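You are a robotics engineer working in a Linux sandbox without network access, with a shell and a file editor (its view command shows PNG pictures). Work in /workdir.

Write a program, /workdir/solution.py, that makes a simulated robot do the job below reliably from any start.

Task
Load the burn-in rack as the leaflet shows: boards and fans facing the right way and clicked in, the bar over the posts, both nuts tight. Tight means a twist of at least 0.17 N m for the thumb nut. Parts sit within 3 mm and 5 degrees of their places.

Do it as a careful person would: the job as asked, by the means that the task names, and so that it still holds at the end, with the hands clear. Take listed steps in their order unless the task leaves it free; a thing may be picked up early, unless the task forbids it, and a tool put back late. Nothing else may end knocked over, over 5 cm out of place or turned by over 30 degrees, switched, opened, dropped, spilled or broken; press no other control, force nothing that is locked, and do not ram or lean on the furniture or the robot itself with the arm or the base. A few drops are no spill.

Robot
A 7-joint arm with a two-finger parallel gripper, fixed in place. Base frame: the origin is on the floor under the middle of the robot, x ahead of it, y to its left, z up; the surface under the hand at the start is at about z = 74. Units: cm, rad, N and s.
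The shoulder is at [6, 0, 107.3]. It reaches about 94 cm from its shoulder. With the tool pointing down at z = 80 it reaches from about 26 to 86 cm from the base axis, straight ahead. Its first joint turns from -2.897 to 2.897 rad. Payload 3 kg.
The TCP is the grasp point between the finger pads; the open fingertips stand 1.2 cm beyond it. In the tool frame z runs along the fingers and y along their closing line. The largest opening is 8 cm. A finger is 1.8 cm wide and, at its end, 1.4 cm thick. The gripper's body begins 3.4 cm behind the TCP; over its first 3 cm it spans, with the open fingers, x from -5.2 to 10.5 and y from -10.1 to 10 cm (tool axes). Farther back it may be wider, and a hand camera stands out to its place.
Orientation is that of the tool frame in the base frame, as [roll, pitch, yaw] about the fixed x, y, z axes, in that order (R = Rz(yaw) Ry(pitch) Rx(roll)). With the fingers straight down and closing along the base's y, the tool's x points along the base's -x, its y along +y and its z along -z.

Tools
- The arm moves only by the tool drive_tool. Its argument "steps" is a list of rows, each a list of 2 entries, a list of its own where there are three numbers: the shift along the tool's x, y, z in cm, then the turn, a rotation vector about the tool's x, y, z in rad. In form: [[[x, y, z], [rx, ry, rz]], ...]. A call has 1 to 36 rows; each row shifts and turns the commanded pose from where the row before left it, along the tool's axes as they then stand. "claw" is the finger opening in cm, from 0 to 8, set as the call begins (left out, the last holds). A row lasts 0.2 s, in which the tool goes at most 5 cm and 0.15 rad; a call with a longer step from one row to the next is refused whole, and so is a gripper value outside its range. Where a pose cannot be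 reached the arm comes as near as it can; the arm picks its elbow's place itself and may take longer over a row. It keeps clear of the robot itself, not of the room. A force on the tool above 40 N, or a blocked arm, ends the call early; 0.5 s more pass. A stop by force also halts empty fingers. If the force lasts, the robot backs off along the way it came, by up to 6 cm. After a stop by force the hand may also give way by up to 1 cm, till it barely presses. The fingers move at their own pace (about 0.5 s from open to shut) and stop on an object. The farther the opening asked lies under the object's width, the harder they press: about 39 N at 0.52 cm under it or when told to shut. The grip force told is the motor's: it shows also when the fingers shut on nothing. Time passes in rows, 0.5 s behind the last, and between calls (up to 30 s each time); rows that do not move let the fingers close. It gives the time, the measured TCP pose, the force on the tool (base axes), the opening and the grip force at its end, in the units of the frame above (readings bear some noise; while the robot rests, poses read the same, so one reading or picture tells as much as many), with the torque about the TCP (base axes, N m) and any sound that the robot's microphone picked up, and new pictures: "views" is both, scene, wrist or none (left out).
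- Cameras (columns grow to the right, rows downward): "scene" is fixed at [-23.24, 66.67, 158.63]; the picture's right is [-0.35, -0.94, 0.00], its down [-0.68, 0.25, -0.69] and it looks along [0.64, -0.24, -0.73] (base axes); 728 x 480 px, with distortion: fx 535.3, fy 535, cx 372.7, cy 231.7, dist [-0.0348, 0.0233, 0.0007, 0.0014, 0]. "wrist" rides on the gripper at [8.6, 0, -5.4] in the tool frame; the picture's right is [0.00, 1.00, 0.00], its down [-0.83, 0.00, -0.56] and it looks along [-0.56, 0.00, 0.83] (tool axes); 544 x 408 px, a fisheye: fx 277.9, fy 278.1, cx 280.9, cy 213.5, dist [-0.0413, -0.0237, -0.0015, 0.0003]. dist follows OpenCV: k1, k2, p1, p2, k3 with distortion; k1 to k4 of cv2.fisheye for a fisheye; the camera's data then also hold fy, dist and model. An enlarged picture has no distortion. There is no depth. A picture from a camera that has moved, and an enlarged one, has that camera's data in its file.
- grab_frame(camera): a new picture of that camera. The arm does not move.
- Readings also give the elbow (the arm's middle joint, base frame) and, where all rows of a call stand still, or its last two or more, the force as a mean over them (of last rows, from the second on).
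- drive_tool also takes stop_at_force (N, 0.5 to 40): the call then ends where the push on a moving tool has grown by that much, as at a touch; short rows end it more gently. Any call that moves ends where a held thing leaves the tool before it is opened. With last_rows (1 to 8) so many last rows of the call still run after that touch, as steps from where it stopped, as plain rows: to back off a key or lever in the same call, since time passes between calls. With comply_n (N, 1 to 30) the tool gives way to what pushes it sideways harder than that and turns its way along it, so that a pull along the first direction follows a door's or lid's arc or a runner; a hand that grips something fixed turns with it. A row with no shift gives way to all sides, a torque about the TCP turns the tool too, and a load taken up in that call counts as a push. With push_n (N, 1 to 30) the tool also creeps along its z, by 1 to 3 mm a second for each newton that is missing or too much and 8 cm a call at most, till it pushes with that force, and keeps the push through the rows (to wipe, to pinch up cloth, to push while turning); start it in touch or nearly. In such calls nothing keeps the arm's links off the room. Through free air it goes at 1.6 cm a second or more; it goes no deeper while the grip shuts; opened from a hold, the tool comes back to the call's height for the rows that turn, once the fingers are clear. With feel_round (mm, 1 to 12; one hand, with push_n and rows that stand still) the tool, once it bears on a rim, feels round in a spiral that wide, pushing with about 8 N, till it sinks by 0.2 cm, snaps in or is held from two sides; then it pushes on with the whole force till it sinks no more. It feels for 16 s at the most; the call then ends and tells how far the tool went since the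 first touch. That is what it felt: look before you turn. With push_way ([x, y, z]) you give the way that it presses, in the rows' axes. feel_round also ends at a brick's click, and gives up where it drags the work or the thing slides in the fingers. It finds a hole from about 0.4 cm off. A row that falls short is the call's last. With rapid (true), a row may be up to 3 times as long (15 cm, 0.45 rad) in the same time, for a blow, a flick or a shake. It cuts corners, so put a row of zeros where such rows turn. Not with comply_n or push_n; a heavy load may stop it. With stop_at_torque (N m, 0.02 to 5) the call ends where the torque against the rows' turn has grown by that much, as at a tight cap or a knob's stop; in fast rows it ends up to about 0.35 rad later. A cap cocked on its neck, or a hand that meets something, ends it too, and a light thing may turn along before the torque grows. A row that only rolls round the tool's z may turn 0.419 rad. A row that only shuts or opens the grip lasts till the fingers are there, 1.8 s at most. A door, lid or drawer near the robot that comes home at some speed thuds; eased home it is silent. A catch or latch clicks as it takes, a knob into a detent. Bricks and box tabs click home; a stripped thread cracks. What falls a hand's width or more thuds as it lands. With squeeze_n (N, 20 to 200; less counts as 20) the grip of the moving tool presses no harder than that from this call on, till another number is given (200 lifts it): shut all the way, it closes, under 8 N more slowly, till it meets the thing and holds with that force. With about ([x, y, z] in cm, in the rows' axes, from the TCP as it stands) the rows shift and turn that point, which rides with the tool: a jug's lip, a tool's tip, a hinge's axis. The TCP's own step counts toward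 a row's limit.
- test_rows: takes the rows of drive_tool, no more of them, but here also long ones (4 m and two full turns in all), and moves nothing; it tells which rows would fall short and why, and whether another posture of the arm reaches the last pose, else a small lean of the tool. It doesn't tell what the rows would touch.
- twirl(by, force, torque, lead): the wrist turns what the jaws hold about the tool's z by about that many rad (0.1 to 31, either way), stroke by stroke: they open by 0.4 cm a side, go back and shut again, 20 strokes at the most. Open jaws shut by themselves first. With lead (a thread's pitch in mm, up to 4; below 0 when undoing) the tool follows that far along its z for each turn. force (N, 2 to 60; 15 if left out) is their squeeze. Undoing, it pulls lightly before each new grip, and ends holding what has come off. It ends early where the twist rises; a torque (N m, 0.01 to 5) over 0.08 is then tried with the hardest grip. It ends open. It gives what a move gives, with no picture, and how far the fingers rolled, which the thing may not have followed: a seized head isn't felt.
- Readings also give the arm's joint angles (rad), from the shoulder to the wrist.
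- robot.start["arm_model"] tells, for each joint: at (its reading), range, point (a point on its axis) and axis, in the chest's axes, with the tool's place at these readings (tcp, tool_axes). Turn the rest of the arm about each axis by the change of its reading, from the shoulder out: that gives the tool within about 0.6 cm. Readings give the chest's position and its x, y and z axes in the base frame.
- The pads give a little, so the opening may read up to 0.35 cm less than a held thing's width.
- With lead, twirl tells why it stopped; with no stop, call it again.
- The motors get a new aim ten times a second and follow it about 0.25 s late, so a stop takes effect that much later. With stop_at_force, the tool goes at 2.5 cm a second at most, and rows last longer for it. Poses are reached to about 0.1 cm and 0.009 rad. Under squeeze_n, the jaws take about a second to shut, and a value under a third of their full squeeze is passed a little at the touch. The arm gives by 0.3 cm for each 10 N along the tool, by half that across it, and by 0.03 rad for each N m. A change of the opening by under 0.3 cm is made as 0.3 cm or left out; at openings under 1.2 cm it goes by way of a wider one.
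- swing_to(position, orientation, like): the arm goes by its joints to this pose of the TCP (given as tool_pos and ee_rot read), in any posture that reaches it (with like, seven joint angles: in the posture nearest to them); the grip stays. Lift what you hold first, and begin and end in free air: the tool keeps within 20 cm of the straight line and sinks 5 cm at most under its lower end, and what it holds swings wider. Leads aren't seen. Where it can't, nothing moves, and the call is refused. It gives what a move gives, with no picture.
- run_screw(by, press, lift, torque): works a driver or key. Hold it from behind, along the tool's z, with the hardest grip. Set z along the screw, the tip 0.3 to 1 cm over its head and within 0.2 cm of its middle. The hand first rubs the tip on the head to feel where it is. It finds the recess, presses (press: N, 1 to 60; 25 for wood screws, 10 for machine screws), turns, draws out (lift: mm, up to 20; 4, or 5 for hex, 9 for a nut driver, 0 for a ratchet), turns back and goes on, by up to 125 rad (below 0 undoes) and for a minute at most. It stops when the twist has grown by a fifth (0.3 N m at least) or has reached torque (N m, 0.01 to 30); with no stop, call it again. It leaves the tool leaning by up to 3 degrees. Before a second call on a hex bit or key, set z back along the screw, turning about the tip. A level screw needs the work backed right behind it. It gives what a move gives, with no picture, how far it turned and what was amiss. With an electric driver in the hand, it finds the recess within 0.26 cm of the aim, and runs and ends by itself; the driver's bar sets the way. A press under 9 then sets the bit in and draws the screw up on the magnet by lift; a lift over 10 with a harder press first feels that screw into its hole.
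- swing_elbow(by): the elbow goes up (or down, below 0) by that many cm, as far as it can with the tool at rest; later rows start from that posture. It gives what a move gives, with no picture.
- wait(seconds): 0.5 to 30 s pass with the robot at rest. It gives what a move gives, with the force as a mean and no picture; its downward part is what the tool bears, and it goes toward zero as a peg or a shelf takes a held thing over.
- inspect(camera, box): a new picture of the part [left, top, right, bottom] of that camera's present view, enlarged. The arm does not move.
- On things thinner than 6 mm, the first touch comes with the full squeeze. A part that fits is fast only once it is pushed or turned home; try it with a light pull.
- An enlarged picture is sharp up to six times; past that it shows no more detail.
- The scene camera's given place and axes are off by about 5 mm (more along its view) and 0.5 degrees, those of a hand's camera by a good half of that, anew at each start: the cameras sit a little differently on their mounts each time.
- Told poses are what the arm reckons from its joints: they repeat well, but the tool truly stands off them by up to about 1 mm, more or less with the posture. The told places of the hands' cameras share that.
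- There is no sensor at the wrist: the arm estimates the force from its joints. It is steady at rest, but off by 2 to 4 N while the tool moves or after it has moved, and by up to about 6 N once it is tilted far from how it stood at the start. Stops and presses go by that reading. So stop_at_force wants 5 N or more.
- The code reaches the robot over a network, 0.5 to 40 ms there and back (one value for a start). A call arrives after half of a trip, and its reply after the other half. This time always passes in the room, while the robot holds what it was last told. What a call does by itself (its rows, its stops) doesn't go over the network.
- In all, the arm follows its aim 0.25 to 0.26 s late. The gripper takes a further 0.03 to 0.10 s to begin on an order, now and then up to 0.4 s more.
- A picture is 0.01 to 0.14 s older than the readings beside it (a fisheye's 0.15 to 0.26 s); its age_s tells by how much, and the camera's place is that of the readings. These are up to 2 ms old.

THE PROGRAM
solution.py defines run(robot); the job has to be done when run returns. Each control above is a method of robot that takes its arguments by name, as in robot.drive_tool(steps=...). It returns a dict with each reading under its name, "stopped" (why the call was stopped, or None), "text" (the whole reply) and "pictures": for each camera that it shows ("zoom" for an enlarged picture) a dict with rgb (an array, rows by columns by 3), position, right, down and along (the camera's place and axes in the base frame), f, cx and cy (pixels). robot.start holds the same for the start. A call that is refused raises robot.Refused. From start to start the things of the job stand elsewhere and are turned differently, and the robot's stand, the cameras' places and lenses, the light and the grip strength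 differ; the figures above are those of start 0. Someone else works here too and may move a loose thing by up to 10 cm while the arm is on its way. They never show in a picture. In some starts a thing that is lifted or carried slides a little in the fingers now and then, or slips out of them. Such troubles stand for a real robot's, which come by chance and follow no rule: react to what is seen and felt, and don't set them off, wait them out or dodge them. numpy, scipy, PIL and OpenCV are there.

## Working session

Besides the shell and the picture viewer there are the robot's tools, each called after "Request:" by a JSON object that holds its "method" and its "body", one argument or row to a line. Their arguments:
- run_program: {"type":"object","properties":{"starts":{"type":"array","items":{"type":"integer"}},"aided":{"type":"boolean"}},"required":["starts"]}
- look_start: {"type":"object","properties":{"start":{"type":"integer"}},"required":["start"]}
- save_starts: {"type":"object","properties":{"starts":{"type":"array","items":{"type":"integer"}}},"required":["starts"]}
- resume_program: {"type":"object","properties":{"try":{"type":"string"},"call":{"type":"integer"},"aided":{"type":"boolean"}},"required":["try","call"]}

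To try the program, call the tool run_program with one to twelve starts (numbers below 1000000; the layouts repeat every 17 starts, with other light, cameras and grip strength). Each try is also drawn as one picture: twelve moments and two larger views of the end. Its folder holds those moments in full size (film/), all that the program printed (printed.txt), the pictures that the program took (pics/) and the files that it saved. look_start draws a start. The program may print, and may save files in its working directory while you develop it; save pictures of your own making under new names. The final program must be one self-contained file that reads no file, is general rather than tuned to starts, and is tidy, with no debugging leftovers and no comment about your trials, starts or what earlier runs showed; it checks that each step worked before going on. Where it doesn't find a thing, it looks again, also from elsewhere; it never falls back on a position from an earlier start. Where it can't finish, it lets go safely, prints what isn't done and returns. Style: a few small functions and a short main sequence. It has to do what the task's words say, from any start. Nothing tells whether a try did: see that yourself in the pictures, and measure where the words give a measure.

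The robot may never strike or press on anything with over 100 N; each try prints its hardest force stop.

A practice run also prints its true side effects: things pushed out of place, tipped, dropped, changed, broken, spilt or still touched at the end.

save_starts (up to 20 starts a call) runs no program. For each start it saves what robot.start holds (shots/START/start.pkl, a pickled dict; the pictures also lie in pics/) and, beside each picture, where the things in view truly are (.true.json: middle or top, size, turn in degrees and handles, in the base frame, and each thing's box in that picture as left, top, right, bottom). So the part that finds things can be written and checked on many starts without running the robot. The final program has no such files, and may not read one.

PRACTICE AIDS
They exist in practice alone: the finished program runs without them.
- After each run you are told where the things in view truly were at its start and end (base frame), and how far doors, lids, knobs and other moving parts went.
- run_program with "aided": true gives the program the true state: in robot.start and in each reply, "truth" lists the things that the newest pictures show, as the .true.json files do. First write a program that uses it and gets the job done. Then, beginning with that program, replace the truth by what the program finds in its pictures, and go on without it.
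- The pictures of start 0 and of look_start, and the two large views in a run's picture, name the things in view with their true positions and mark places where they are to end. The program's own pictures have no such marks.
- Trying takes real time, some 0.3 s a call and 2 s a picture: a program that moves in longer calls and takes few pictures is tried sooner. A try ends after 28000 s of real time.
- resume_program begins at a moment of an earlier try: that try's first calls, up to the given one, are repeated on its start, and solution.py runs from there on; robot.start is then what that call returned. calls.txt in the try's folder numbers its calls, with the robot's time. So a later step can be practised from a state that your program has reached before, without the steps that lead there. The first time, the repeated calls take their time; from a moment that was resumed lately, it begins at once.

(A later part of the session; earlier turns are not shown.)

```bash
cd /workdir && cat src/c_vision.py src/d_arm.py
```

```text
# ------------------------------------------------------------------ fitting shapes to pictures

def tone(rgb):
    """Colours as two hue ratios and a brightness, so that light and shade count little."""
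    r, g, b = np.moveaxis(np.log(np.asarray(rgb, np.float32) + 16), -1, 0)
    return np.stack([1.5 * (r - g), 1.5 * (g - b), (r + g + b) / 3], -1)


TONES = tone(COLOURS)
DISTINCT = ((norm(TONES[:, None] - TONES) / 0.8) ** 2).clip(0.1, 1)


def misfit(rgb):
    """How badly each colour suits each material, whose hue may be paler or stronger than usual."""
    tones = tone(rgb).reshape(-1, 1, 3)
    hue, usual = tones[..., :2], np.float32(TONES[:, :2])
    strength = ((hue * usual).sum(-1) / ((usual ** 2).sum(-1) + 1e-6)).clip(0.45, 1.9)[..., None]
    off_hue = ((hue - strength * usual) ** 2).sum(-1) / (0.1 + 0.08 * norm(usual)) ** 2
    return np.minimum((off_hue + ((tones[..., 2] - TONES[:, 2]) / (0.25 + GLOSS)) ** 2) / 2, 4.0)


class View:
    """An undistorted picture, the pose of its camera, and the hand as far as it stands in the way."""

    def __init__(self, rgb, f, centre, T, blind=()):
        self.rgb, self.f, self.centre, self.T, self.blind = rgb, f, np.array(centre, float), T, list(blind)
        self.size = np.array(rgb.shape[1::-1])

    @cached_property
    def light(self):
        return cv2.GaussianBlur((np.float32(self.rgb) / 255) ** 2.2, (0, 0), 0.8)

    @cached_property
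    def misfit(self):
        return misfit(self.rgb)

    @cached_property
    def small(self):
        return self.scaled(np.zeros(2), 260 / self.size[0], 260 * self.size // self.size[0])

    def scaled(self, corner, k, size):
        soft = cv2.GaussianBlur(self.rgb, (0, 0), max(0.4 / k, 0.3))
        rgb = cv2.warpAffine(soft, np.c_[k * np.eye(2), -k * corner], size)
        return View(rgb, k * self.f, k * (self.centre - corner), self.T, self.blind)

    def crop(self, point, radius, count):
        """A view of count by count pixels of what lies within the radius of the point."""
        half = self.f * radius / max((point - self.T[:3, 3]) @ self.T[:3, 2], radius)
        return self.scaled(self.project(point) - half, count / (2 * half), (count, count))

    @property
    def grid(self):
        return np.mgrid[:self.size[1], :self.size[0]][::-1].reshape(2, -1).T

    def project(self, points):
        local = apply(inv(self.T), points)
        return self.centre + self.f * local[..., :2] / np.maximum(local[..., 2:], 0.5)

    def rays(self, pixels):
        flat = (np.asarray(pixels, float) - self.centre) / self.f
        rays = np.concatenate([flat, np.ones_like(flat[..., :1])], -1) @ self.T[:3, :3].T
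        return rays / norm(rays)[..., None]

    def on_level(self, pixels, z):
        rays = self.rays(pixels)
        return self.T[:3, 3] + rays * ((z - self.T[2, 3]) / np.minimum(rays[..., 2:], -1e-3))

    def shows(self, pixels, margin=3):
        return ((pixels > margin) & (pixels < self.size - 1 - margin)).all(-1)

    def sample(self, pixels):
        pixels = np.float32(pixels)
        return cv2.remap(self.light, pixels[..., 0], pixels[..., 1], cv2.INTER_LINEAR, borderMode=cv2.BORDER_REPLICATE)

    def trace(self, pixels, things):
        """What each pixel would show: the thing's index (-1: none), its depth, face normal and material."""
        rays, eye = self.rays(pixels), self.T[:3, 3]
        index, depth = np.full(len(rays), -1), np.full(len(rays), np.inf)
        normals, materials = np.zeros((len(rays), 3)), np.full(len(rays), BENCH)
        for i, thing in enumerate(things):
            near = np.flatnonzero(norm(np.cross(rays, thing.middle - eye)) < thing.shape.radius)
            if len(near):
                R = thing.T[:3, :3]
                found, face = thing.shape.cast(apply(inv(thing.T), eye), rays[near] @ R)
                nearer = found < depth[near]
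                near, face = near[nearer], face[nearer]
                index[near], depth[near] = i, found[nearer]
                normals[near], materials[near] = thing.shape.planes[face, :3] @ R.T, thing.shape.materials[face]
        return index, depth, normals, materials


class Outline:
    """The edges of a thing that a view should show, and how strongly it shows edges across them."""

    def __init__(self, view, thing, others, reach, most=700):
        shape, eye = thing.shape, view.T[:3, 3]
        facing = np.einsum("nij,nj->ni", shape.sides, apply(inv(thing.T), eye) - shape.points) > 0
        sharp = np.einsum("ni,ni->n", shape.sides[:, 0], shape.sides[:, 1]) < 0.85
        points = apply(thing.T, shape.points)
        pixels = view.project(points)
        along = view.project(points + 0.1 * shape.tangents @ thing.T[:3, :3].T) - pixels
        distance = norm(points - eye)
        keep = np.where(sharp, facing.any(1), facing[:, 0] != facing[:, 1]) & view.shows(pixels)
        keep = np.flatnonzero(keep & (norm(along) > 0.015 * view.f / distance) & ((points - eye) @ view.T[:3, 2] > 1))
        keep = keep[::len(keep) // (3 * most) + 1]
        along = along[keep] / norm(along[keep])[:, None]
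        across, things = along[:, ::-1] * (1, -1), [thing] + list(others) + view.blind
        a, b = (view.trace(pixels[keep] + side * across, things) for side in (-0.8, 0.8))
        contrast, doubt = TONES[b[3]] - TONES[a[3]], 2 * (GLOSS[a[3]] + GLOSS[b[3]])
        contrast[:, 2] -= contrast[:, 2].clip(-doubt, doubt)
        with np.errstate(invalid="ignore"):
            step = ~(abs(a[1] - b[1]) < 0.5)
        visible = (np.minimum(a[1], b[1]) > distance[keep] - np.where(sharp[keep], 0.3, 0.8)) & ((a[0] == 0) | (b[0] == 0))
        visible &= step | (a[3] != b[3]) | (norm(a[2] - b[2]) > 0.55)
        visible &= np.maximum(a[0], b[0]) <= len(others)
        pick = np.flatnonzero(visible)
        pick = pick[np.linspace(0, len(pick) - 1, min(most, len(pick))).astype(int)]
        self.view, self.index = view, keep[pick]
        self.pixels, self.across, contrast = pixels[self.index], across[pick], contrast[pick]
        self.signed = norm(contrast) > 0.45
        self.weight = np.where(self.signed, 1.0, 0.5)
        self.scale = view.f / norm(thing.middle - eye)
        self.half = int(np.ceil(reach * self.scale)) + 5
        if len(pick):
            offsets = np.arange(-self.half - 1, self.half + 2)[None, :, None]
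            line = self.pixels[:, None] + offsets * self.across[:, None]
            light = sum(view.sample(line + k * along[pick, None]) for k in (-2.4, -1.2, 0, 1.2, 2.4)) / 5
            tones = tone(255 * light ** (1 / 2.2))
            self.slope, change = light[:, 2:] - light[:, :-2], tones[:, 2:] - tones[:, :-2]
            expected = np.einsum("nkc,nc->nk", change, contrast / (norm(contrast)[:, None] + 1e-6))
            self.response = np.where(self.signed[:, None], np.maximum(expected, 0), norm(change))

    def jacobian(self, thing, frame):
        """Pixels across each edge for a unit shift along, or turn about, each axis of the frame."""
        points, axes = apply(thing.T, thing.shape.points[self.index]), frame[:3, :3].T
        moves = [np.broadcast_to(axis, points.shape) for axis in axes]
        moves += [np.cross(axis, points - frame[:3, 3]) for axis in axes]
        here = self.view.project(points)
        return np.stack([((self.view.project(points + 1e-4 * m) - here) * self.across).sum(1) for m in moves], 1) / 1e-4

    def peaks(self, width):
        """Each edge's offset to the best match near it, in pixels, and how clear that match is (0 to 1)."""
        r, rows = self.response[:, 3:-3], np.arange(len(self.response))
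        top = (r >= self.response[:, 2:-4]) & (r > self.response[:, 4:-2]) & (r > 0.025)
        clear = top * r / (r + 0.08)
        k = (clear * np.exp(-0.5 * (np.arange(3 - self.half, self.half - 2) / width) ** 2)).argmax(1)
        near = np.einsum("nkc,nc->nk", self.slope[rows[:, None], k[:, None] + np.arange(7)], self.slope[rows, k + 3])
        j = near[:, 1:6].argmax(1)
        before, at, after = near[rows, j], near[rows, j + 1], near[rows, j + 2]
        fine = 0.5 * (before - after) / np.minimum(before - 2 * at + after, -1e-12)
        return k + j + 1 - self.half + fine.clip(-0.5, 0.5), clear[rows, k]


def moved(T, frame, step):
    return frame @ pose(step[:3], step[3:]) @ inv(frame) @ T


def search_step(outlines, jacobians, spread, rng):
    """The move within about two spreads that lays most edges on edges of the pictures."""
    J, weight = np.vstack(jacobians), np.concatenate([o.weight for o in outlines])
    half = max(o.half for o in outlines)
    clear = np.vstack([np.pad(o.response / (o.response + 0.12), ((0, 0), (half - o.half + 1,) * 2)) for o in outlines])
    rows = np.unique(np.linspace(0, len(J) - 1, 260).astype(int))
    J, weight, clear = np.float32(J[rows]), weight[rows], np.float32(clear[rows])
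    best = np.zeros((1, 6))
    for width in (1, 0.4, 0.16, 0.06):
        blur = max(0.7, 0.25 * width * np.median(norm(J * spread)))
        soft = cv2.GaussianBlur(cv2.dilate(clear, np.ones((1, int(blur) * 2 + 1))), (0, 1), blur)
        steps = np.vstack([best, best[rng.integers(len(best), size=1200)] + rng.normal(size=(1200, 6)) * spread * width])
        columns = np.rint(np.float32(steps) @ J.T + half + 1).astype(int).clip(0, 2 * half + 2)
        merit = soft[np.arange(len(J)), columns] @ weight / weight.sum() - 0.002 * ((steps / spread) ** 2).sum(1)
        best = steps[np.argsort(-merit)[:12]]
    return best[0]


def fit(thing, views, others, spread, axes=None, pivot=None, search=True):
    """Move the thing onto its edges in the views; returns the share of its edges that then match.

    spread: how far it may be off along (cm) and about (degrees) the axes, which pass through the pivot.
    """
    spread = np.r_[spread[:3], np.radians(spread[3:])]
    frame = np.eye(4) if axes is None else axes.copy()
    frame[:3, 3] = thing.middle if pivot is None else pivot
    reach = 2 * (spread[:3].max() + 0.7 * thing.shape.radius * spread[3:].max())
    rng, total, share = np.random.default_rng(0), np.zeros(6), 0.0
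    for stage in ([1.0, 0.3] if search else []) + [-3.0, -2.0, -1.5]:
        outlines = [Outline(v, thing, others, reach * stage if stage > 0 else 0.2) for v in views]
        outlines = [o for o in outlines if len(o.index) > 3]
        if sum(len(o.index) for o in outlines) < 15:
            return 0.0
        jacobians = [o.jacobian(thing, frame) for o in outlines]
        if stage > 0:
            step = search_step(outlines, jacobians, spread * stage, rng)
        else:
            offset, clear = np.hstack([o.peaks(-stage) for o in outlines])
            J, weight = np.vstack(jacobians), np.concatenate([o.weight for o in outlines])
            step = np.zeros(6)
            for _ in range(5):
                w = 0.5 * weight * clear / (1 + ((offset - J @ step) / (-0.4 * stage)) ** 2) ** 2
                step = np.linalg.solve(J.T @ (w[:, None] * J) + np.diag(spread ** -2.0),
                                       J.T @ (w * offset) - total / spread ** 2)
            share = weight @ ((abs(offset - J @ step) < 1.3) & (clear > 0.3)) / weight.sum()
        thing.T, total = moved(thing.T, frame, step), total + step
    return share


# ------------------------------------------------------------------ finding things by their colours

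class Evidence:
    """How much better each material explains each pixel of a view than what is known to be there."""

    def __init__(self, view, known):
        self.view, costs = view, view.misfit
        index, self.depth, _, self.material = view.trace(view.grid, list(known) + view.blind)
        self.seen = (index < len(known)) & view.rgb.reshape(-1, 3).any(1)
        expected = np.minimum(costs[np.arange(len(costs)), self.material], 3.0)
        self.gain = np.float32(((expected[:, None] - costs) / 2).clip(-1, 1) - 0.05) * self.seen[:, None]

    def at(self, points, material):
        """For a grid of points: the material's gain there, and whether the view shows them."""
        pixels = np.float32(self.view.project(points))
        layers = np.float32(np.c_[self.gain[:, material].clip(0), self.seen, self.depth.clip(0, 999)])
        found = cv2.remap(layers.reshape(*self.view.size[::-1], 3), pixels[..., 0], pixels[..., 1], cv2.INTER_NEAREST)
        return found[..., :2] * (found[..., 2:] > norm(points - self.view.T[:3, 3])[..., None] - 1.5)

    def of(self, thing):
        """The gain of the pixels that the thing would cover, less that of a margin round it, and their number."""
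        index, depth, _, material = self.view.trace(self.view.grid, [thing])
        covered = (index == 0) & self.seen & (depth < self.depth + 0.3)
        outline = np.uint8(index == 0).reshape(self.view.size[::-1])
        margin = (cv2.dilate(outline, np.ones((9, 9))) > cv2.dilate(outline, np.ones((3, 3)))).ravel() & self.seen
        mine = material[covered]
        spill = self.gain[margin].clip(0).sum(0) / (margin.sum() + 1)
        weight = DISTINCT[mine, self.material[covered]]
        return weight @ (self.gain[covered, mine] - spill[mine]), weight.sum()

    def best_place(self, thing):
        """The short level shift of the thing that gains most, as (gain in square cm, shifted thing)."""
        view, middle = self.view, thing.middle
        pixels = view.project(thing.corners)
        low, high = np.floor(pixels.min(0)).astype(int) - 3, np.ceil(pixels.max(0)).astype(int) + 3
        patch = np.mgrid[low[1]:high[1] + 1, low[0]:high[0] + 1][::-1]
        index, _, _, material = view.trace(patch.reshape(2, -1).T, [thing])
        material = np.where(index == 0, material, -1).reshape(patch.shape[1:])
        anchor, total = (low + high) // 2, np.zeros(view.size[::-1], np.float32)
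        for m in np.unique(material)[1:]:
            gain, mask = self.gain[:, m].reshape(total.shape), np.float32(material == m)
            margin = cv2.dilate(mask, np.ones((7, 7))) * (material < 0)
            for layer, weights in ((gain, mask), (gain.clip(0), -margin * mask.sum() / (margin.sum() + 1))):
                total += cv2.filter2D(layer, -1, weights, anchor=(anchor - low).tolist(), borderType=cv2.BORDER_CONSTANT)
        pixel = norm(middle - view.T[:3, 3]) / view.f
        near = norm(view.grid - anchor) * pixel < 2 + 0.35 * thing.shape.radius
        _, gain, _, best = cv2.minMaxLoc(total, np.uint8(near).reshape(total.shape))
        step = view.on_level(view.project(middle) + best - anchor, middle[2]) - middle
        return gain * pixel ** 2, thing.at(pose(step) @ thing.T)


def likeness(thing, views, known):
    """How well the thing's colours show where it should stand: 1 at best, below 0 if it isn't there."""
    sums = [Evidence(view.crop(thing.middle, 1.2 * thing.shape.radius, 56), known).of(thing) for view in views
            if view.shows(view.project(thing.middle))]
    gain, count = np.sum(sums + [(0, 5)], 0)
    return gain / count


# ------------------------------------------------------------------ the arm and its cameras

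BENCH_Z = 74.0
DOWN = rot("y", 180)
STILL = [[[0, 0, 0], [0, 0, 0]]]


class Trouble(Exception):
    """A step did not work."""


def line(A, B, stride):
    """Poses from A straight to B, at most a stride apart."""
    step = inv(A) @ B
    count = int(max(norm(step[:3, 3]) / stride, norm(rotvec(step)) / min(0.1, 0.1 * stride))) + 1
    return [A @ pose(step[:3, 3] * k, rotvec(step) * k) for k in np.arange(1, count + 1) / count]


def camera_pose(picture):
    T = pose(picture["position"])
    T[:3, :3] = Rotation.from_matrix(np.c_[picture["right"], picture["down"], picture["along"]]).as_matrix()
    return T


def balanced(rgb, gain):
    return np.uint8((rgb * gain).clip(1, 255))


def white_balance(rgb):
    """The gain that gives the bench, the commonest light grey in a picture, its usual colour."""
    colours = rgb.reshape(-1, 3)[::7]
    tones = tone(colours)
    grey = (abs(tones[:, :2]) < 0.25).all(1) & (tones[:, 2] > np.percentile(tones[:, 2], 90) - 0.6)
    return COLOURS[BENCH] / np.median(colours[grey], 0)


class Arm:
    def __init__(self, robot):
        self.robot, self.model = robot, {key: np.array(value) for key, value in robot.start["arm_model"].items()}
        self.chest = np.array(robot.start["chest position"])
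        self.shoulder = self.chest + self.model["point"][0]
        self.note(robot.start)
        self.lens = robot.start["pictures"]["wrist"]
        self.mount, self.mount_error, self.gain = inv(self.T) @ camera_pose(self.lens), np.eye(4), None

    def note(self, reply):
        self.T = pose(reply["tool_pos"], Rotation.from_euler("xyz", reply["ee_rot"]).as_rotvec())
        self.opening, self.force = reply["opening"], np.array(reply["force"])
        self.stopped, self.text = reply["stopped"], reply["text"]

    def polar(self, T):
        """A pose as bearing, radius and height about the shoulder, the tool's lean (two numbers) and its spin."""
        offset = T[:3, 3] - self.shoulder
        local = rot("z", -heading(offset)) @ T @ DOWN
        axis = np.cross((0, 0, 1), local[:3, 2])
        lean = axis / max(norm(axis), 1e-9) * np.radians(tilt(local))
        spin = (heading((pose(turn=-lean) @ local)[:3, 0]) + 135) % 360 - 135
        return np.array([heading(offset), norm(offset[:2]), offset[2], *lean[:2], spin])

    def from_polar(self, values):
        bearing, radius, height, lean_x, lean_y, spin = values
        return (pose(self.shoulder) @ rot("z", bearing) @ pose((radius, 0, height), (lean_x, lean_y, 0))
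                @ rot("z", spin) @ DOWN)

    def arc(self, A, B, stride):
        """Poses from A round the robot to B, the way that the last joint can go."""
        a, b = self.polar(A), self.polar(B)
        travel = norm(np.r_[np.radians(b[0] - a[0]) * max(a[1], b[1]), (b - a)[1:3]])
        turn = np.radians(abs(b[0] - a[0] + b[5] - a[5])) + norm((b - a)[3:5])
        count = int(1.5 * max(travel / stride, turn / 0.13)) + 1
        return [self.from_polar(a + (b - a) * k * k * (3 - 2 * k)) for k in np.arange(1, count + 1) / count]

    def kinematics(self, joints):
        """For rows of joint angles: the tool's axes and place, and each joint's axis and place."""
        model, R, p = self.model, np.eye(3), np.zeros((len(joints), 3))
        axes, points = np.zeros((2, len(joints), 7, 3))
        for i in range(7):
            axes[:, i], points[:, i] = R @ model["axis"][i], R @ model["point"][i] + p
            turn = Rotation.from_rotvec(axes[:, i] * (joints[:, i, None] - model["at"][i])).as_matrix()
            R, p = turn @ R, np.einsum("nij,nj->ni", turn, p - points[:, i]) + points[:, i]
        return R @ model["tool_axes"].T, R @ model["tcp"] + p + self.chest, axes, points + self.chest

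    def reaches(self, poses):
        """Which poses the arm reaches, elbow up and off its limits, and where its wrist then is."""
        poses, low, high = np.array(poses), *(self.model["range"].T + [[0.1], [-0.1]])
        low[[2, 3, 4, 5]], high[[2, 4]] = (-0.5, 0.72, -1.6, -0.35), (0.5, 1.6)
        joints = np.array([(np.radians(v[0]), 0.3, 0, 1.7, 0, 1.1, -np.radians(v[5])) for v in map(self.polar, poses)])
        for _ in range(25):
            R, p, axes, points = self.kinematics(joints)
            error = np.c_[(poses[:, :3, 3] - p) / 30, Rotation.from_matrix(poses[:, :3, :3] @ R.swapaxes(1, 2)).as_rotvec()]
            J = np.concatenate([np.cross(axes, p[:, None] - points) / 30, axes], 2) * np.array([1, 1, 0.3, 1, 1, 1, 1])[:, None]
            step = (J @ np.linalg.solve(J.swapaxes(1, 2) @ J + 0.002 * np.eye(6), error[..., None]))[..., 0]
            joints = (joints + step.clip(-0.4, 0.4) * (1, 1, 0.3, 1, 1, 1, 1)).clip(low, high)
        return norm(error) < 0.004, points[:, 5]

    def follow(self, poses, rest=2, **options):
        """Drives through the poses, one a row; says whether it went all the way."""
        steps = [inv(A) @ B for A, B in zip([self.T] + poses, poses)]
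        rows = [[step[:3, 3].tolist(), rotvec(step).tolist()] for step in steps] + STILL * rest
        for i in range(0, len(rows), 36):
            self.note(self.robot.drive_tool(steps=rows[i:i + 36], **options))
            if self.stopped:
                return False
        return True

    def settle(self, T, within=0.025):
        for _ in range(5):
            error = inv(self.T) @ T
            if norm(error[:3, 3]) + 8 * norm(rotvec(error)) < 2 * within:
                break
            self.follow(line(self.T, T, 0.5))

    def grip(self, opening, **options):
        self.follow([], 4, claw=float(opening), **options)

    def look(self, point, radius):
        """An enlarged picture, by the hand's camera, of what lies within the radius of the point."""
        local = apply(inv(self.T @ self.mount), point)
        off_axis = np.arctan2(norm(local[:2]), local[2])
        middle = (self.lens["cx"], self.lens["cy"]) + self.lens["f"] * off_axis * local[:2] / (norm(local[:2]) + 1e-9)
        size = np.array(self.lens["rgb"].shape[1::-1]) - 1
        half = np.clip(self.lens["f"] * np.arctan(1.41 * radius / norm(local)) / 1.43, 35, 200)
        middle = middle.clip(half, size - half)
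        picture = self.robot.inspect(camera="wrist", box=[*(middle - half), *(middle + half)])["pictures"]["zoom"]
        if self.gain is None:
            self.gain = white_balance(picture["rgb"])
        hand = Thing("hand", blind_shape(round(self.opening, 1)), self.T)
        view = View(balanced(picture["rgb"], self.gain), picture["f"], (picture["cx"], picture["cy"]),
                    camera_pose(picture) @ self.mount_error, [hand])
        keep_view(view, self)  #D
        return view

    def look_from_outside(self):
        picture = self.robot.grab_frame(camera="scene")["pictures"]["scene"]
        f, centre = picture["f"], (picture["cx"], picture["cy"])
        lens = np.array([[f, 0, centre[0]], [0, picture.get("fy", f), centre[1]], [0, 0, 1]])
        plain = np.array([[f, 0, centre[0]], [0, f, centre[1]], [0, 0, 1]])
        rgb = cv2.undistort(picture["rgb"], lens, np.array(picture.get("dist", np.zeros(5))), None, plain)
        return View(balanced(rgb, white_balance(rgb)), f, centre, camera_pose(picture))
```

```bash
cd /workdir && cat src/e_world.py src/f_cell.py
```

```text
# ------------------------------------------------------------------ what is on the bench

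UP = np.eye(4)
ON_FACE, ON_SIDE = [rot("x", 90), rot("x", -90)], [rot("y", 90), rot("y", -90)]
RESTS = {"guide": [UP] + ON_FACE, "board": [UP] + ON_SIDE, "fan": [UP] + ON_FACE + ON_SIDE, "bar": [UP] + ON_FACE,
         "sleeve": [UP, ON_FACE[0]], "nut": [UP, rot("x", 46), ON_FACE[0], rot("x", 180)]}
# What gives a thing away: patches of a material, with their size and height.
MARKS = {"rack": [(BLUE, 6, 1.4)], "holder": [(SLATE, 5, 0.8)], "full magazine": [(GREEN, 4, 6)],
         "magazine": [(SLATE, 4, 0.8)],
         "guide": [(RED, 3, 2.5)], "board": [(GREEN, 2, 1), (GREEN, 2, 6)], "fan": [(YELLOW, 0.8, 7.2), (BLACK, 2, 2)],
         "sleeve": [(WHITE, 0.8, 6), (WHITE, 0.8, 1)], "bar": [(BLACK, 1.2, 5), (BLACK, 1.2, 1)],
         "nut": [(BRASS, 1, 1.6)]}
FLOORS = {"rack": PLATE, "holder": 0.8, "magazine": 0.8}
ROUND = ("sleeve", "nut")
SURE = 0.42


def stood(thing, known):
    """The thing, raised or lowered onto the bench or the plate under it."""
    floor = 0.0
    for other in known if thing.kind in RESTS else []:
        local = apply(inv(other.T), thing.middle)
        if other.kind in FLOORS and ((local > other.shape.low) & (local < other.shape.high))[:2].all():
            floor = FLOORS[other.kind]
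    return thing.at(shift(z=BENCH_Z + floor - thing.corners[:, 2].min()) @ thing.T)


def levelled(thing):
    """The pose of a thing; for a round one that leans, the like pose in which its y is level."""
    leans = thing.kind in ROUND and abs(thing.T[2, 2]) < 0.995
    return thing.T @ rot("z", heading(thing.T[2, :2])) if leans else thing.T


def attitudes(kind, rest):
    """A thing of this kind in this rest, turned every way, with its middle at the origin."""
    shape = SHAPES[kind]
    step = 360 if kind in ROUND and abs(rest[2, 2]) > 0.99 else 10 if shape.radius > 8 else 20
    return [rot("z", yaw) @ rest @ pose(-shape.middle) for yaw in range(0, 360, step)]


def patches(kind, views, point, radius, known):
    """Places within the radius of the point where the views agree on unexplained marks of this kind."""
    evidences = [Evidence(view.small, known) for view in views]
    steps = np.arange(-radius, radius, 0.4)
    offsets = np.dstack(np.meshgrid(steps, steps, [0.0]))
    for material, size, height in MARKS[kind]:
        places = offsets + (*point[:2], BENCH_Z + height)
        gain, seen = sum(evidence.at(places, material) for evidence in evidences).transpose(2, 0, 1)
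        gain = gain / (seen + 1.5)
        score = cv2.GaussianBlur(gain, (0, 0), 1.7 * size) - 2 * cv2.GaussianBlur(gain, (0, 0), 6 * size)
        score[norm(offsets) > radius] = 0
        for rank in range(5):
            best = np.unravel_index(score.argmax(), score.shape)
            if score[best] > 0.01:
                yield rank, places[best]
            score[norm(places - places[best]) < max(2.5 * size, 0.7 * SHAPES[kind].radius)] = 0


def best_views(views, point, count):
    """The views that show the point largest and clear of their borders."""
    def merit(view):
        pixel = view.project(point)
        return min(0.25, min(*(pixel / view.size), *(1 - pixel / view.size))) * view.f / norm(point - view.T[:3, 3])

    return sorted((view for view in views if merit(view) > 0), key=merit, reverse=True)[:count]


def guesses(kind, view, place, known):
    """For each rest of this kind, the pose near the place that explains the view's colours best."""
    shape = SHAPES[kind]
    evidence = Evidence(view.crop(place, 1.9 * shape.radius, 80), known)
    for rest in RESTS.get(kind, [UP]):
        places = [evidence.best_place(stood(Thing(kind, shape, pose(place) @ attitude), known))
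                  for attitude in attitudes(kind, rest)]
        best = max(places, key=lambda option: option[0])[1]
        yield stood(evidence.best_place(stood(best, known))[1], known)


def rate(thing, views, known):
    """Fits the thing to the views; near 1 where both its edges and its colours show, near 0 where it isn't."""
    size = thing.shape.radius
    share = fit(thing, views, known, [0.2 + 0.06 * size] * 2 + [0.2, *[1 + 8 / size] * 2, 4 + 8 / size])
    return 0.65 * share + 0.35 * likeness(thing, views, known)


def search(kind, views, point, radius, known):
    """The thing of this kind that shows best within the radius of the point, or None."""
    ratings = {None: SURE}
    for _, place in sorted(patches(kind, views, point, radius, known), key=lambda patch: patch[0]):
        sight = best_views(views, place, 3)
        looks = {thing: likeness(thing, sight, known) for view in sight[:2] for thing in guesses(kind, view, place, known)}
        rests = {tuple(thing.T[2, :3].round(1)): thing for thing in sorted(looks, key=looks.get)
                 if looks[thing] > max(-0.15, max(looks.values()) - 0.25)}
        ratings.update({thing: rate(thing, sight, known) for first in rests.values() for thing in look_alikes(first)})
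        if max(ratings.values()) > 0.62:
            break
    trace("search", kind, [f"{ratings[t]:.2f}@{t.middle[0]:.0f},{t.middle[1]:.0f}/{tilt(t.T):.0f}" for t in sorted(ratings, key=ratings.get, reverse=True)[:6] if t])  #D
    return max(ratings, key=ratings.get)


def look_alikes(thing):
    """The thing, and the poses that its outline hardly tells from it."""
    axes = {"rack": "z", "guide": "z", "fan": "z", "full magazine": "z"}.get(thing.kind, "")
    about = pose(thing.shape.middle)
    return [thing] + [thing.at(thing.T @ about @ rot(axis, 180) @ inv(about)) for axis in axes]


def search_leaflet(views, rack):
    """The leaflet behind the rack, by its pattern of dark pictures on white, with its rating."""
    shape, eye = SHAPES["leaflet"], np.array([0, -90.0, 50])
    rays = np.mgrid[-22:22:1.8, 0:1, -8:27:1.4].reshape(3, -1).T - eye
    depth, face = shape.cast(eye, rays)
    hit = np.isfinite(depth)
    points, pattern = eye + rays[hit] * depth[hit, None], 1.0 * (shape.materials[face[hit]] == WHITE)
    pattern = (pattern - pattern.mean()) / pattern.std()
    places = np.mgrid[-24:24:1.5, 18:42:1.5, 0:1].reshape(3, -1).T
    turns = [rot("z", yaw) for yaw in range(-44, 45, 4)]
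    match = np.zeros((len(turns), len(places)))
    for view in views:
        shade = cv2.GaussianBlur(tone(view.rgb)[..., 2], (0, 0), 0.8 * view.f / norm(rack.middle - view.T[:3, 3]))
        for row, turn in zip(match, turns):
            pixels = np.float32(view.project(apply(rack.T, apply(turn, points) + places[:, None])))
            seen = cv2.remap(shade, pixels[..., 0], pixels[..., 1], cv2.INTER_LINEAR, borderValue=5.0)
            row += seen @ pattern / (seen.std(1) + 0.05)
    i, j = np.unravel_index(match.argmax(), match.shape)
    leaflet = Thing("leaflet", shape, rack.T @ pose(places[j]) @ turns[i])
    return fit(leaflet, views, [rack], [1, 1, 0.3, 0.5, 0.5, 3]), leaflet


def in_sight(eye, thing, others):
    """The share of the thing that the others do not hide from the eye."""
    rays = apply(thing.T, thing.shape.points[::len(thing.shape.points) // 40]) - eye
    depths = [other.shape.cast(apply(inv(other.T), eye), rays @ other.T[:3, :3])[0] for other in others]
    return (np.min(depths + [np.full(len(rays), 1)], 0) > 0.98).mean()


# ------------------------------------------------------------------ moving and looking among the things

STOCK = {"magazine": 1, "holder": 1, "guide": 2, "board": 6, "fan": 2, "bar": 1, "nut": 2, "sleeve": 2}
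STATIONS = [[(-26, 0), (2, -5), (30, 0)], [(38, -8), (30, 16), (0, 12), (-30, 12), (-14, -12), (14, -12)]]


def raised(T, height):
    return shift(z=height) @ T


class Cell:
    """The arm, the things known to be on the bench, and the part in the hand (in the tool frame)."""

    def __init__(self, robot):
        self.arm, self.things, self.load = Arm(robot), [], None
        self.rack, self.fixed, self.sightings, self.footprint = None, [], [], []
        self.headroom = 27.0

    def besides(self, *things):
        return [thing for thing in self.things if thing not in things]

    def clearance(self, T, opening, obstacles, wrist=None, load=None):
        bodies = [Thing("hand", hand_shape(round(opening, 1)), T)]
        bodies += [Thing("wrist", WRIST, pose(wrist))] if wrist is not None else []
        bodies += [load.at(T @ load.T)] if load else []
        above = min(body.corners[:, 2].min() for body in bodies) - BENCH_Z - self.headroom
        return min([above] + [body.gap(thing) for body in bodies for thing in obstacles])

    def passable(self, poses, margin):
        within, wrists = self.arm.reaches(poses)
        return within.all() and all(self.clearance(T, self.arm.opening, self.things, wrist, self.load) > margin
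                                    for T, wrist in zip(poses, wrists))

    def route(self, goal):
        """The lowest clear way to the goal: up, round the robot, and down."""
        arm, start = self.arm, self.arm.T
        tight = min([0.6] + [self.clearance(T, arm.opening, self.things, load=self.load) for T in (start, goal)]) - 0.15
        for rise in (0, 2, 4, 6, 8, 10, 13, 16, 20, 25, 30):
            level = min(start[2, 3], goal[2, 3]) + rise
            A, B = (raised(T, max(0, level - T[2, 3])) for T in (start, goal))
            up, down = line(start, A, 1.6), line(B, goal, 1.6)
            if self.passable([A, B] + arm.arc(A, B, 2.2), 1.2) and self.passable(up + down, tight):
                return up + [A] + arm.arc(A, B, 4) + [B] + down
        return None

    def travel(self, goal):
        way = self.route(goal)
        if way is None:
            raise Trouble("there is no clear way for the hand")
        if not self.arm.follow(way, 3):
            raise Trouble(self.arm.stopped)

    def vantages(self, point, distance):
        """Reachable poses from which the camera sees the point at this distance."""
        poses = []
        for yaw, pitch in product(range(0, 360, 30), (0, 15, 30)):
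            T = rot("z", yaw) @ DOWN @ rot("y", pitch)
            camera = T @ self.arm.mount @ rot("x", 6)
            poses.append(pose(point - camera[:3, 3] - distance * camera[:3, 2]) @ T)
        return [T for T, within in zip(poses, self.arm.reaches(poses)[0]) if within]

    def tour(self, thing, distance, count):
        """Brings the camera to count places, well apart, with a good sight of the thing; stops at each."""
        arm, point, used = self.arm, thing.middle, []
        options = []
        for T in self.vantages(point, distance) + self.vantages(point, distance + 9):
            eye = (T @ arm.mount)[:3, 3]
            if self.clearance(T, arm.opening, self.things, load=self.load) > 1.3:
                merit = 2 * in_sight(eye, thing, self.besides(thing)) - norm(eye - point) / 15
                options.append((T, (eye - point) / norm(eye - point), merit))
        while options and len(used) < count:
            spin = arm.polar(arm.T)[5]
            options.sort(key=lambda o: o[2] - abs(arm.polar(o[0])[5] - spin) / 500
                         + 2 * min([0.55] + [norm(o[1] - side) for side in used]))
            T, side, _ = options.pop()
            way = self.route(T)
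            if way:
                if not arm.follow(way, 3):
                    raise Trouble(arm.stopped)
                used.append(side)
                yield

    def watch(self, thing, distance, radius, count=2):
        return [self.arm.look(thing.middle, radius) for _ in self.tour(thing, distance, count)]

    def calibrate(self, views):
        """Finds where the rack stands and how the camera sits on the hand from all views of the rack so far."""
        arm, rack = self.arm, self.rack
        marks = np.vstack([box(-14.6, 14.6, -4.6, 8.4, PLATE, PLATE)[:4], [(*post, POST_TOP) for post in POSTS]])
        for view in views:
            seen = rack.at(rack.T)
            share = fit(seen, [view], self.besides(rack), [1.2, 1.2, 0.3, 0.5, 0.5, 1.5])
            trace("calibrate", share, inv(rack.T) @ seen.T)  #D
            if share > 0.5:
                self.sightings.append((view.T @ inv(arm.mount_error), apply(inv(view.T) @ seen.T, marks)))
        if len(self.sightings) < 2:
            raise Trouble("the hand's camera does not see the rack")
        level = shift(*rack.T[:2, 3], BENCH_Z) @ rot("z", heading(rack.T[:3, 0]))

        def errors(x):
            found = [x / (0.35, 0.35, 0.35, 0.006, 0.006, 0.006, 5, 5, 0.03, 0.0005, 0.0005, 1)]
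            for camera, seen in self.sightings:
                local = apply(inv(camera @ pose(x[:3], x[3:6])) @ level @ pose(x[6:9], x[9:]), marks)
                found.append((local * seen[:, 2:] / local[:, 2:] - seen)[:, :2].ravel() / 0.06)
            return np.concatenate(found)

        x = least_squares(errors, np.zeros(12), loss="soft_l1", f_scale=2).x
        arm.mount_error, rack.T = pose(x[:3], x[3:6]), level @ pose(x[6:9], x[9:])
        trace("calibrated", arm.mount_error, rack.T, 0.06 * errors(x)[12:].std())  #D

    def find_rack(self):
        """Finds the rack, roughly, by the fixed camera or else by the hand's."""
        arm = self.arm
        for bearing in (None, -30, 70, 20):
            if bearing is not None:
                self.travel(arm.from_polar((bearing, 45, 8, 0, 0, 0)))
            view = arm.look_from_outside() if bearing is None else arm.look(apply(arm.T, (-15, 0, 40)), 80)
            rack = search("rack", [view], np.array([35, 15]), 55, [])
            if rack:
                return rack
        raise Trouble("the rack was not found")

    def find_fixtures(self):
        """Finds the rack and the leaflet, keeping high above them."""
        arm, self.rack = self.arm, self.find_rack()
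        self.things, wide, near = [self.rack], [], []
        for _ in self.tour(self.rack, 42, 4):
            wide.append(arm.look(self.rack.middle, 80))
            near.append(arm.look(self.rack.middle, 19))
        self.calibrate(near)
        share, leaflet = search_leaflet(wide, self.rack)
        trace("leaflet", share, inv(self.rack.T) @ leaflet.T)  #D
        if share < 0.35:
            raise Trouble("the leaflet was not found")
        self.things.append(leaflet)
        self.fixed = list(self.things)

    def missing(self):
        return [kind for kind, count in STOCK.items() for _ in range(count - sum(t.kind == kind for t in self.things))]

    def take_stock(self, views, doubted):
        """Forgets the doubted things that the views show to be gone, and searches them for all that is missing."""
        for thing in doubted:
            sight = best_views(views, thing.middle, 3)
            if thing in self.things and len(sight) > 1 and rate(thing.at(thing.T), sight, self.besides(thing)) < 0.33:
                trace("gone", thing)  #D
                self.things.remove(thing)
        if self.missing().count("board") == 6:
            full = search("full magazine", views, self.rack.middle, 52, self.things)
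            if full:
                self.things.append(Thing("magazine", SHAPES["magazine"], full.T))
                self.things += [Thing("board", SHAPES["board"], full.T @ slot) for slot in MAGAZINE_SLOTS]
        for kind in self.missing():
            self.things += filter(None, [search(kind, views, self.rack.middle, 52, self.things)])

    def survey(self, near=None):
        """Finds the loose things from above, first near a place; while some are missing, looks from elsewhere."""
        self.headroom, views, doubted = 13.0, [], self.besides(*self.fixed)
        rounds = [[(apply(self.rack.T, (x, y, 1)), 40, 27, 2) for x, y in stations] for stations in STATIONS]
        for stations in ([[((*near[:2], BENCH_Z + 2), 30, 17, 3)]] if near is not None else []) + rounds:
            for point, distance, radius, count in stations:
                views += self.watch(Thing("place", WRIST, pose(point)), distance, radius, count)
            self.take_stock(views, doubted)
            if not self.missing():
                break
        self.headroom = 0.0
        self.footprint += [thing.corners[:, :2] for thing in self.things]
        trace("surveyed", [t for t in self.things[2:] if t not in doubted and t not in self.fixed], "missing", self.missing())  #D
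```

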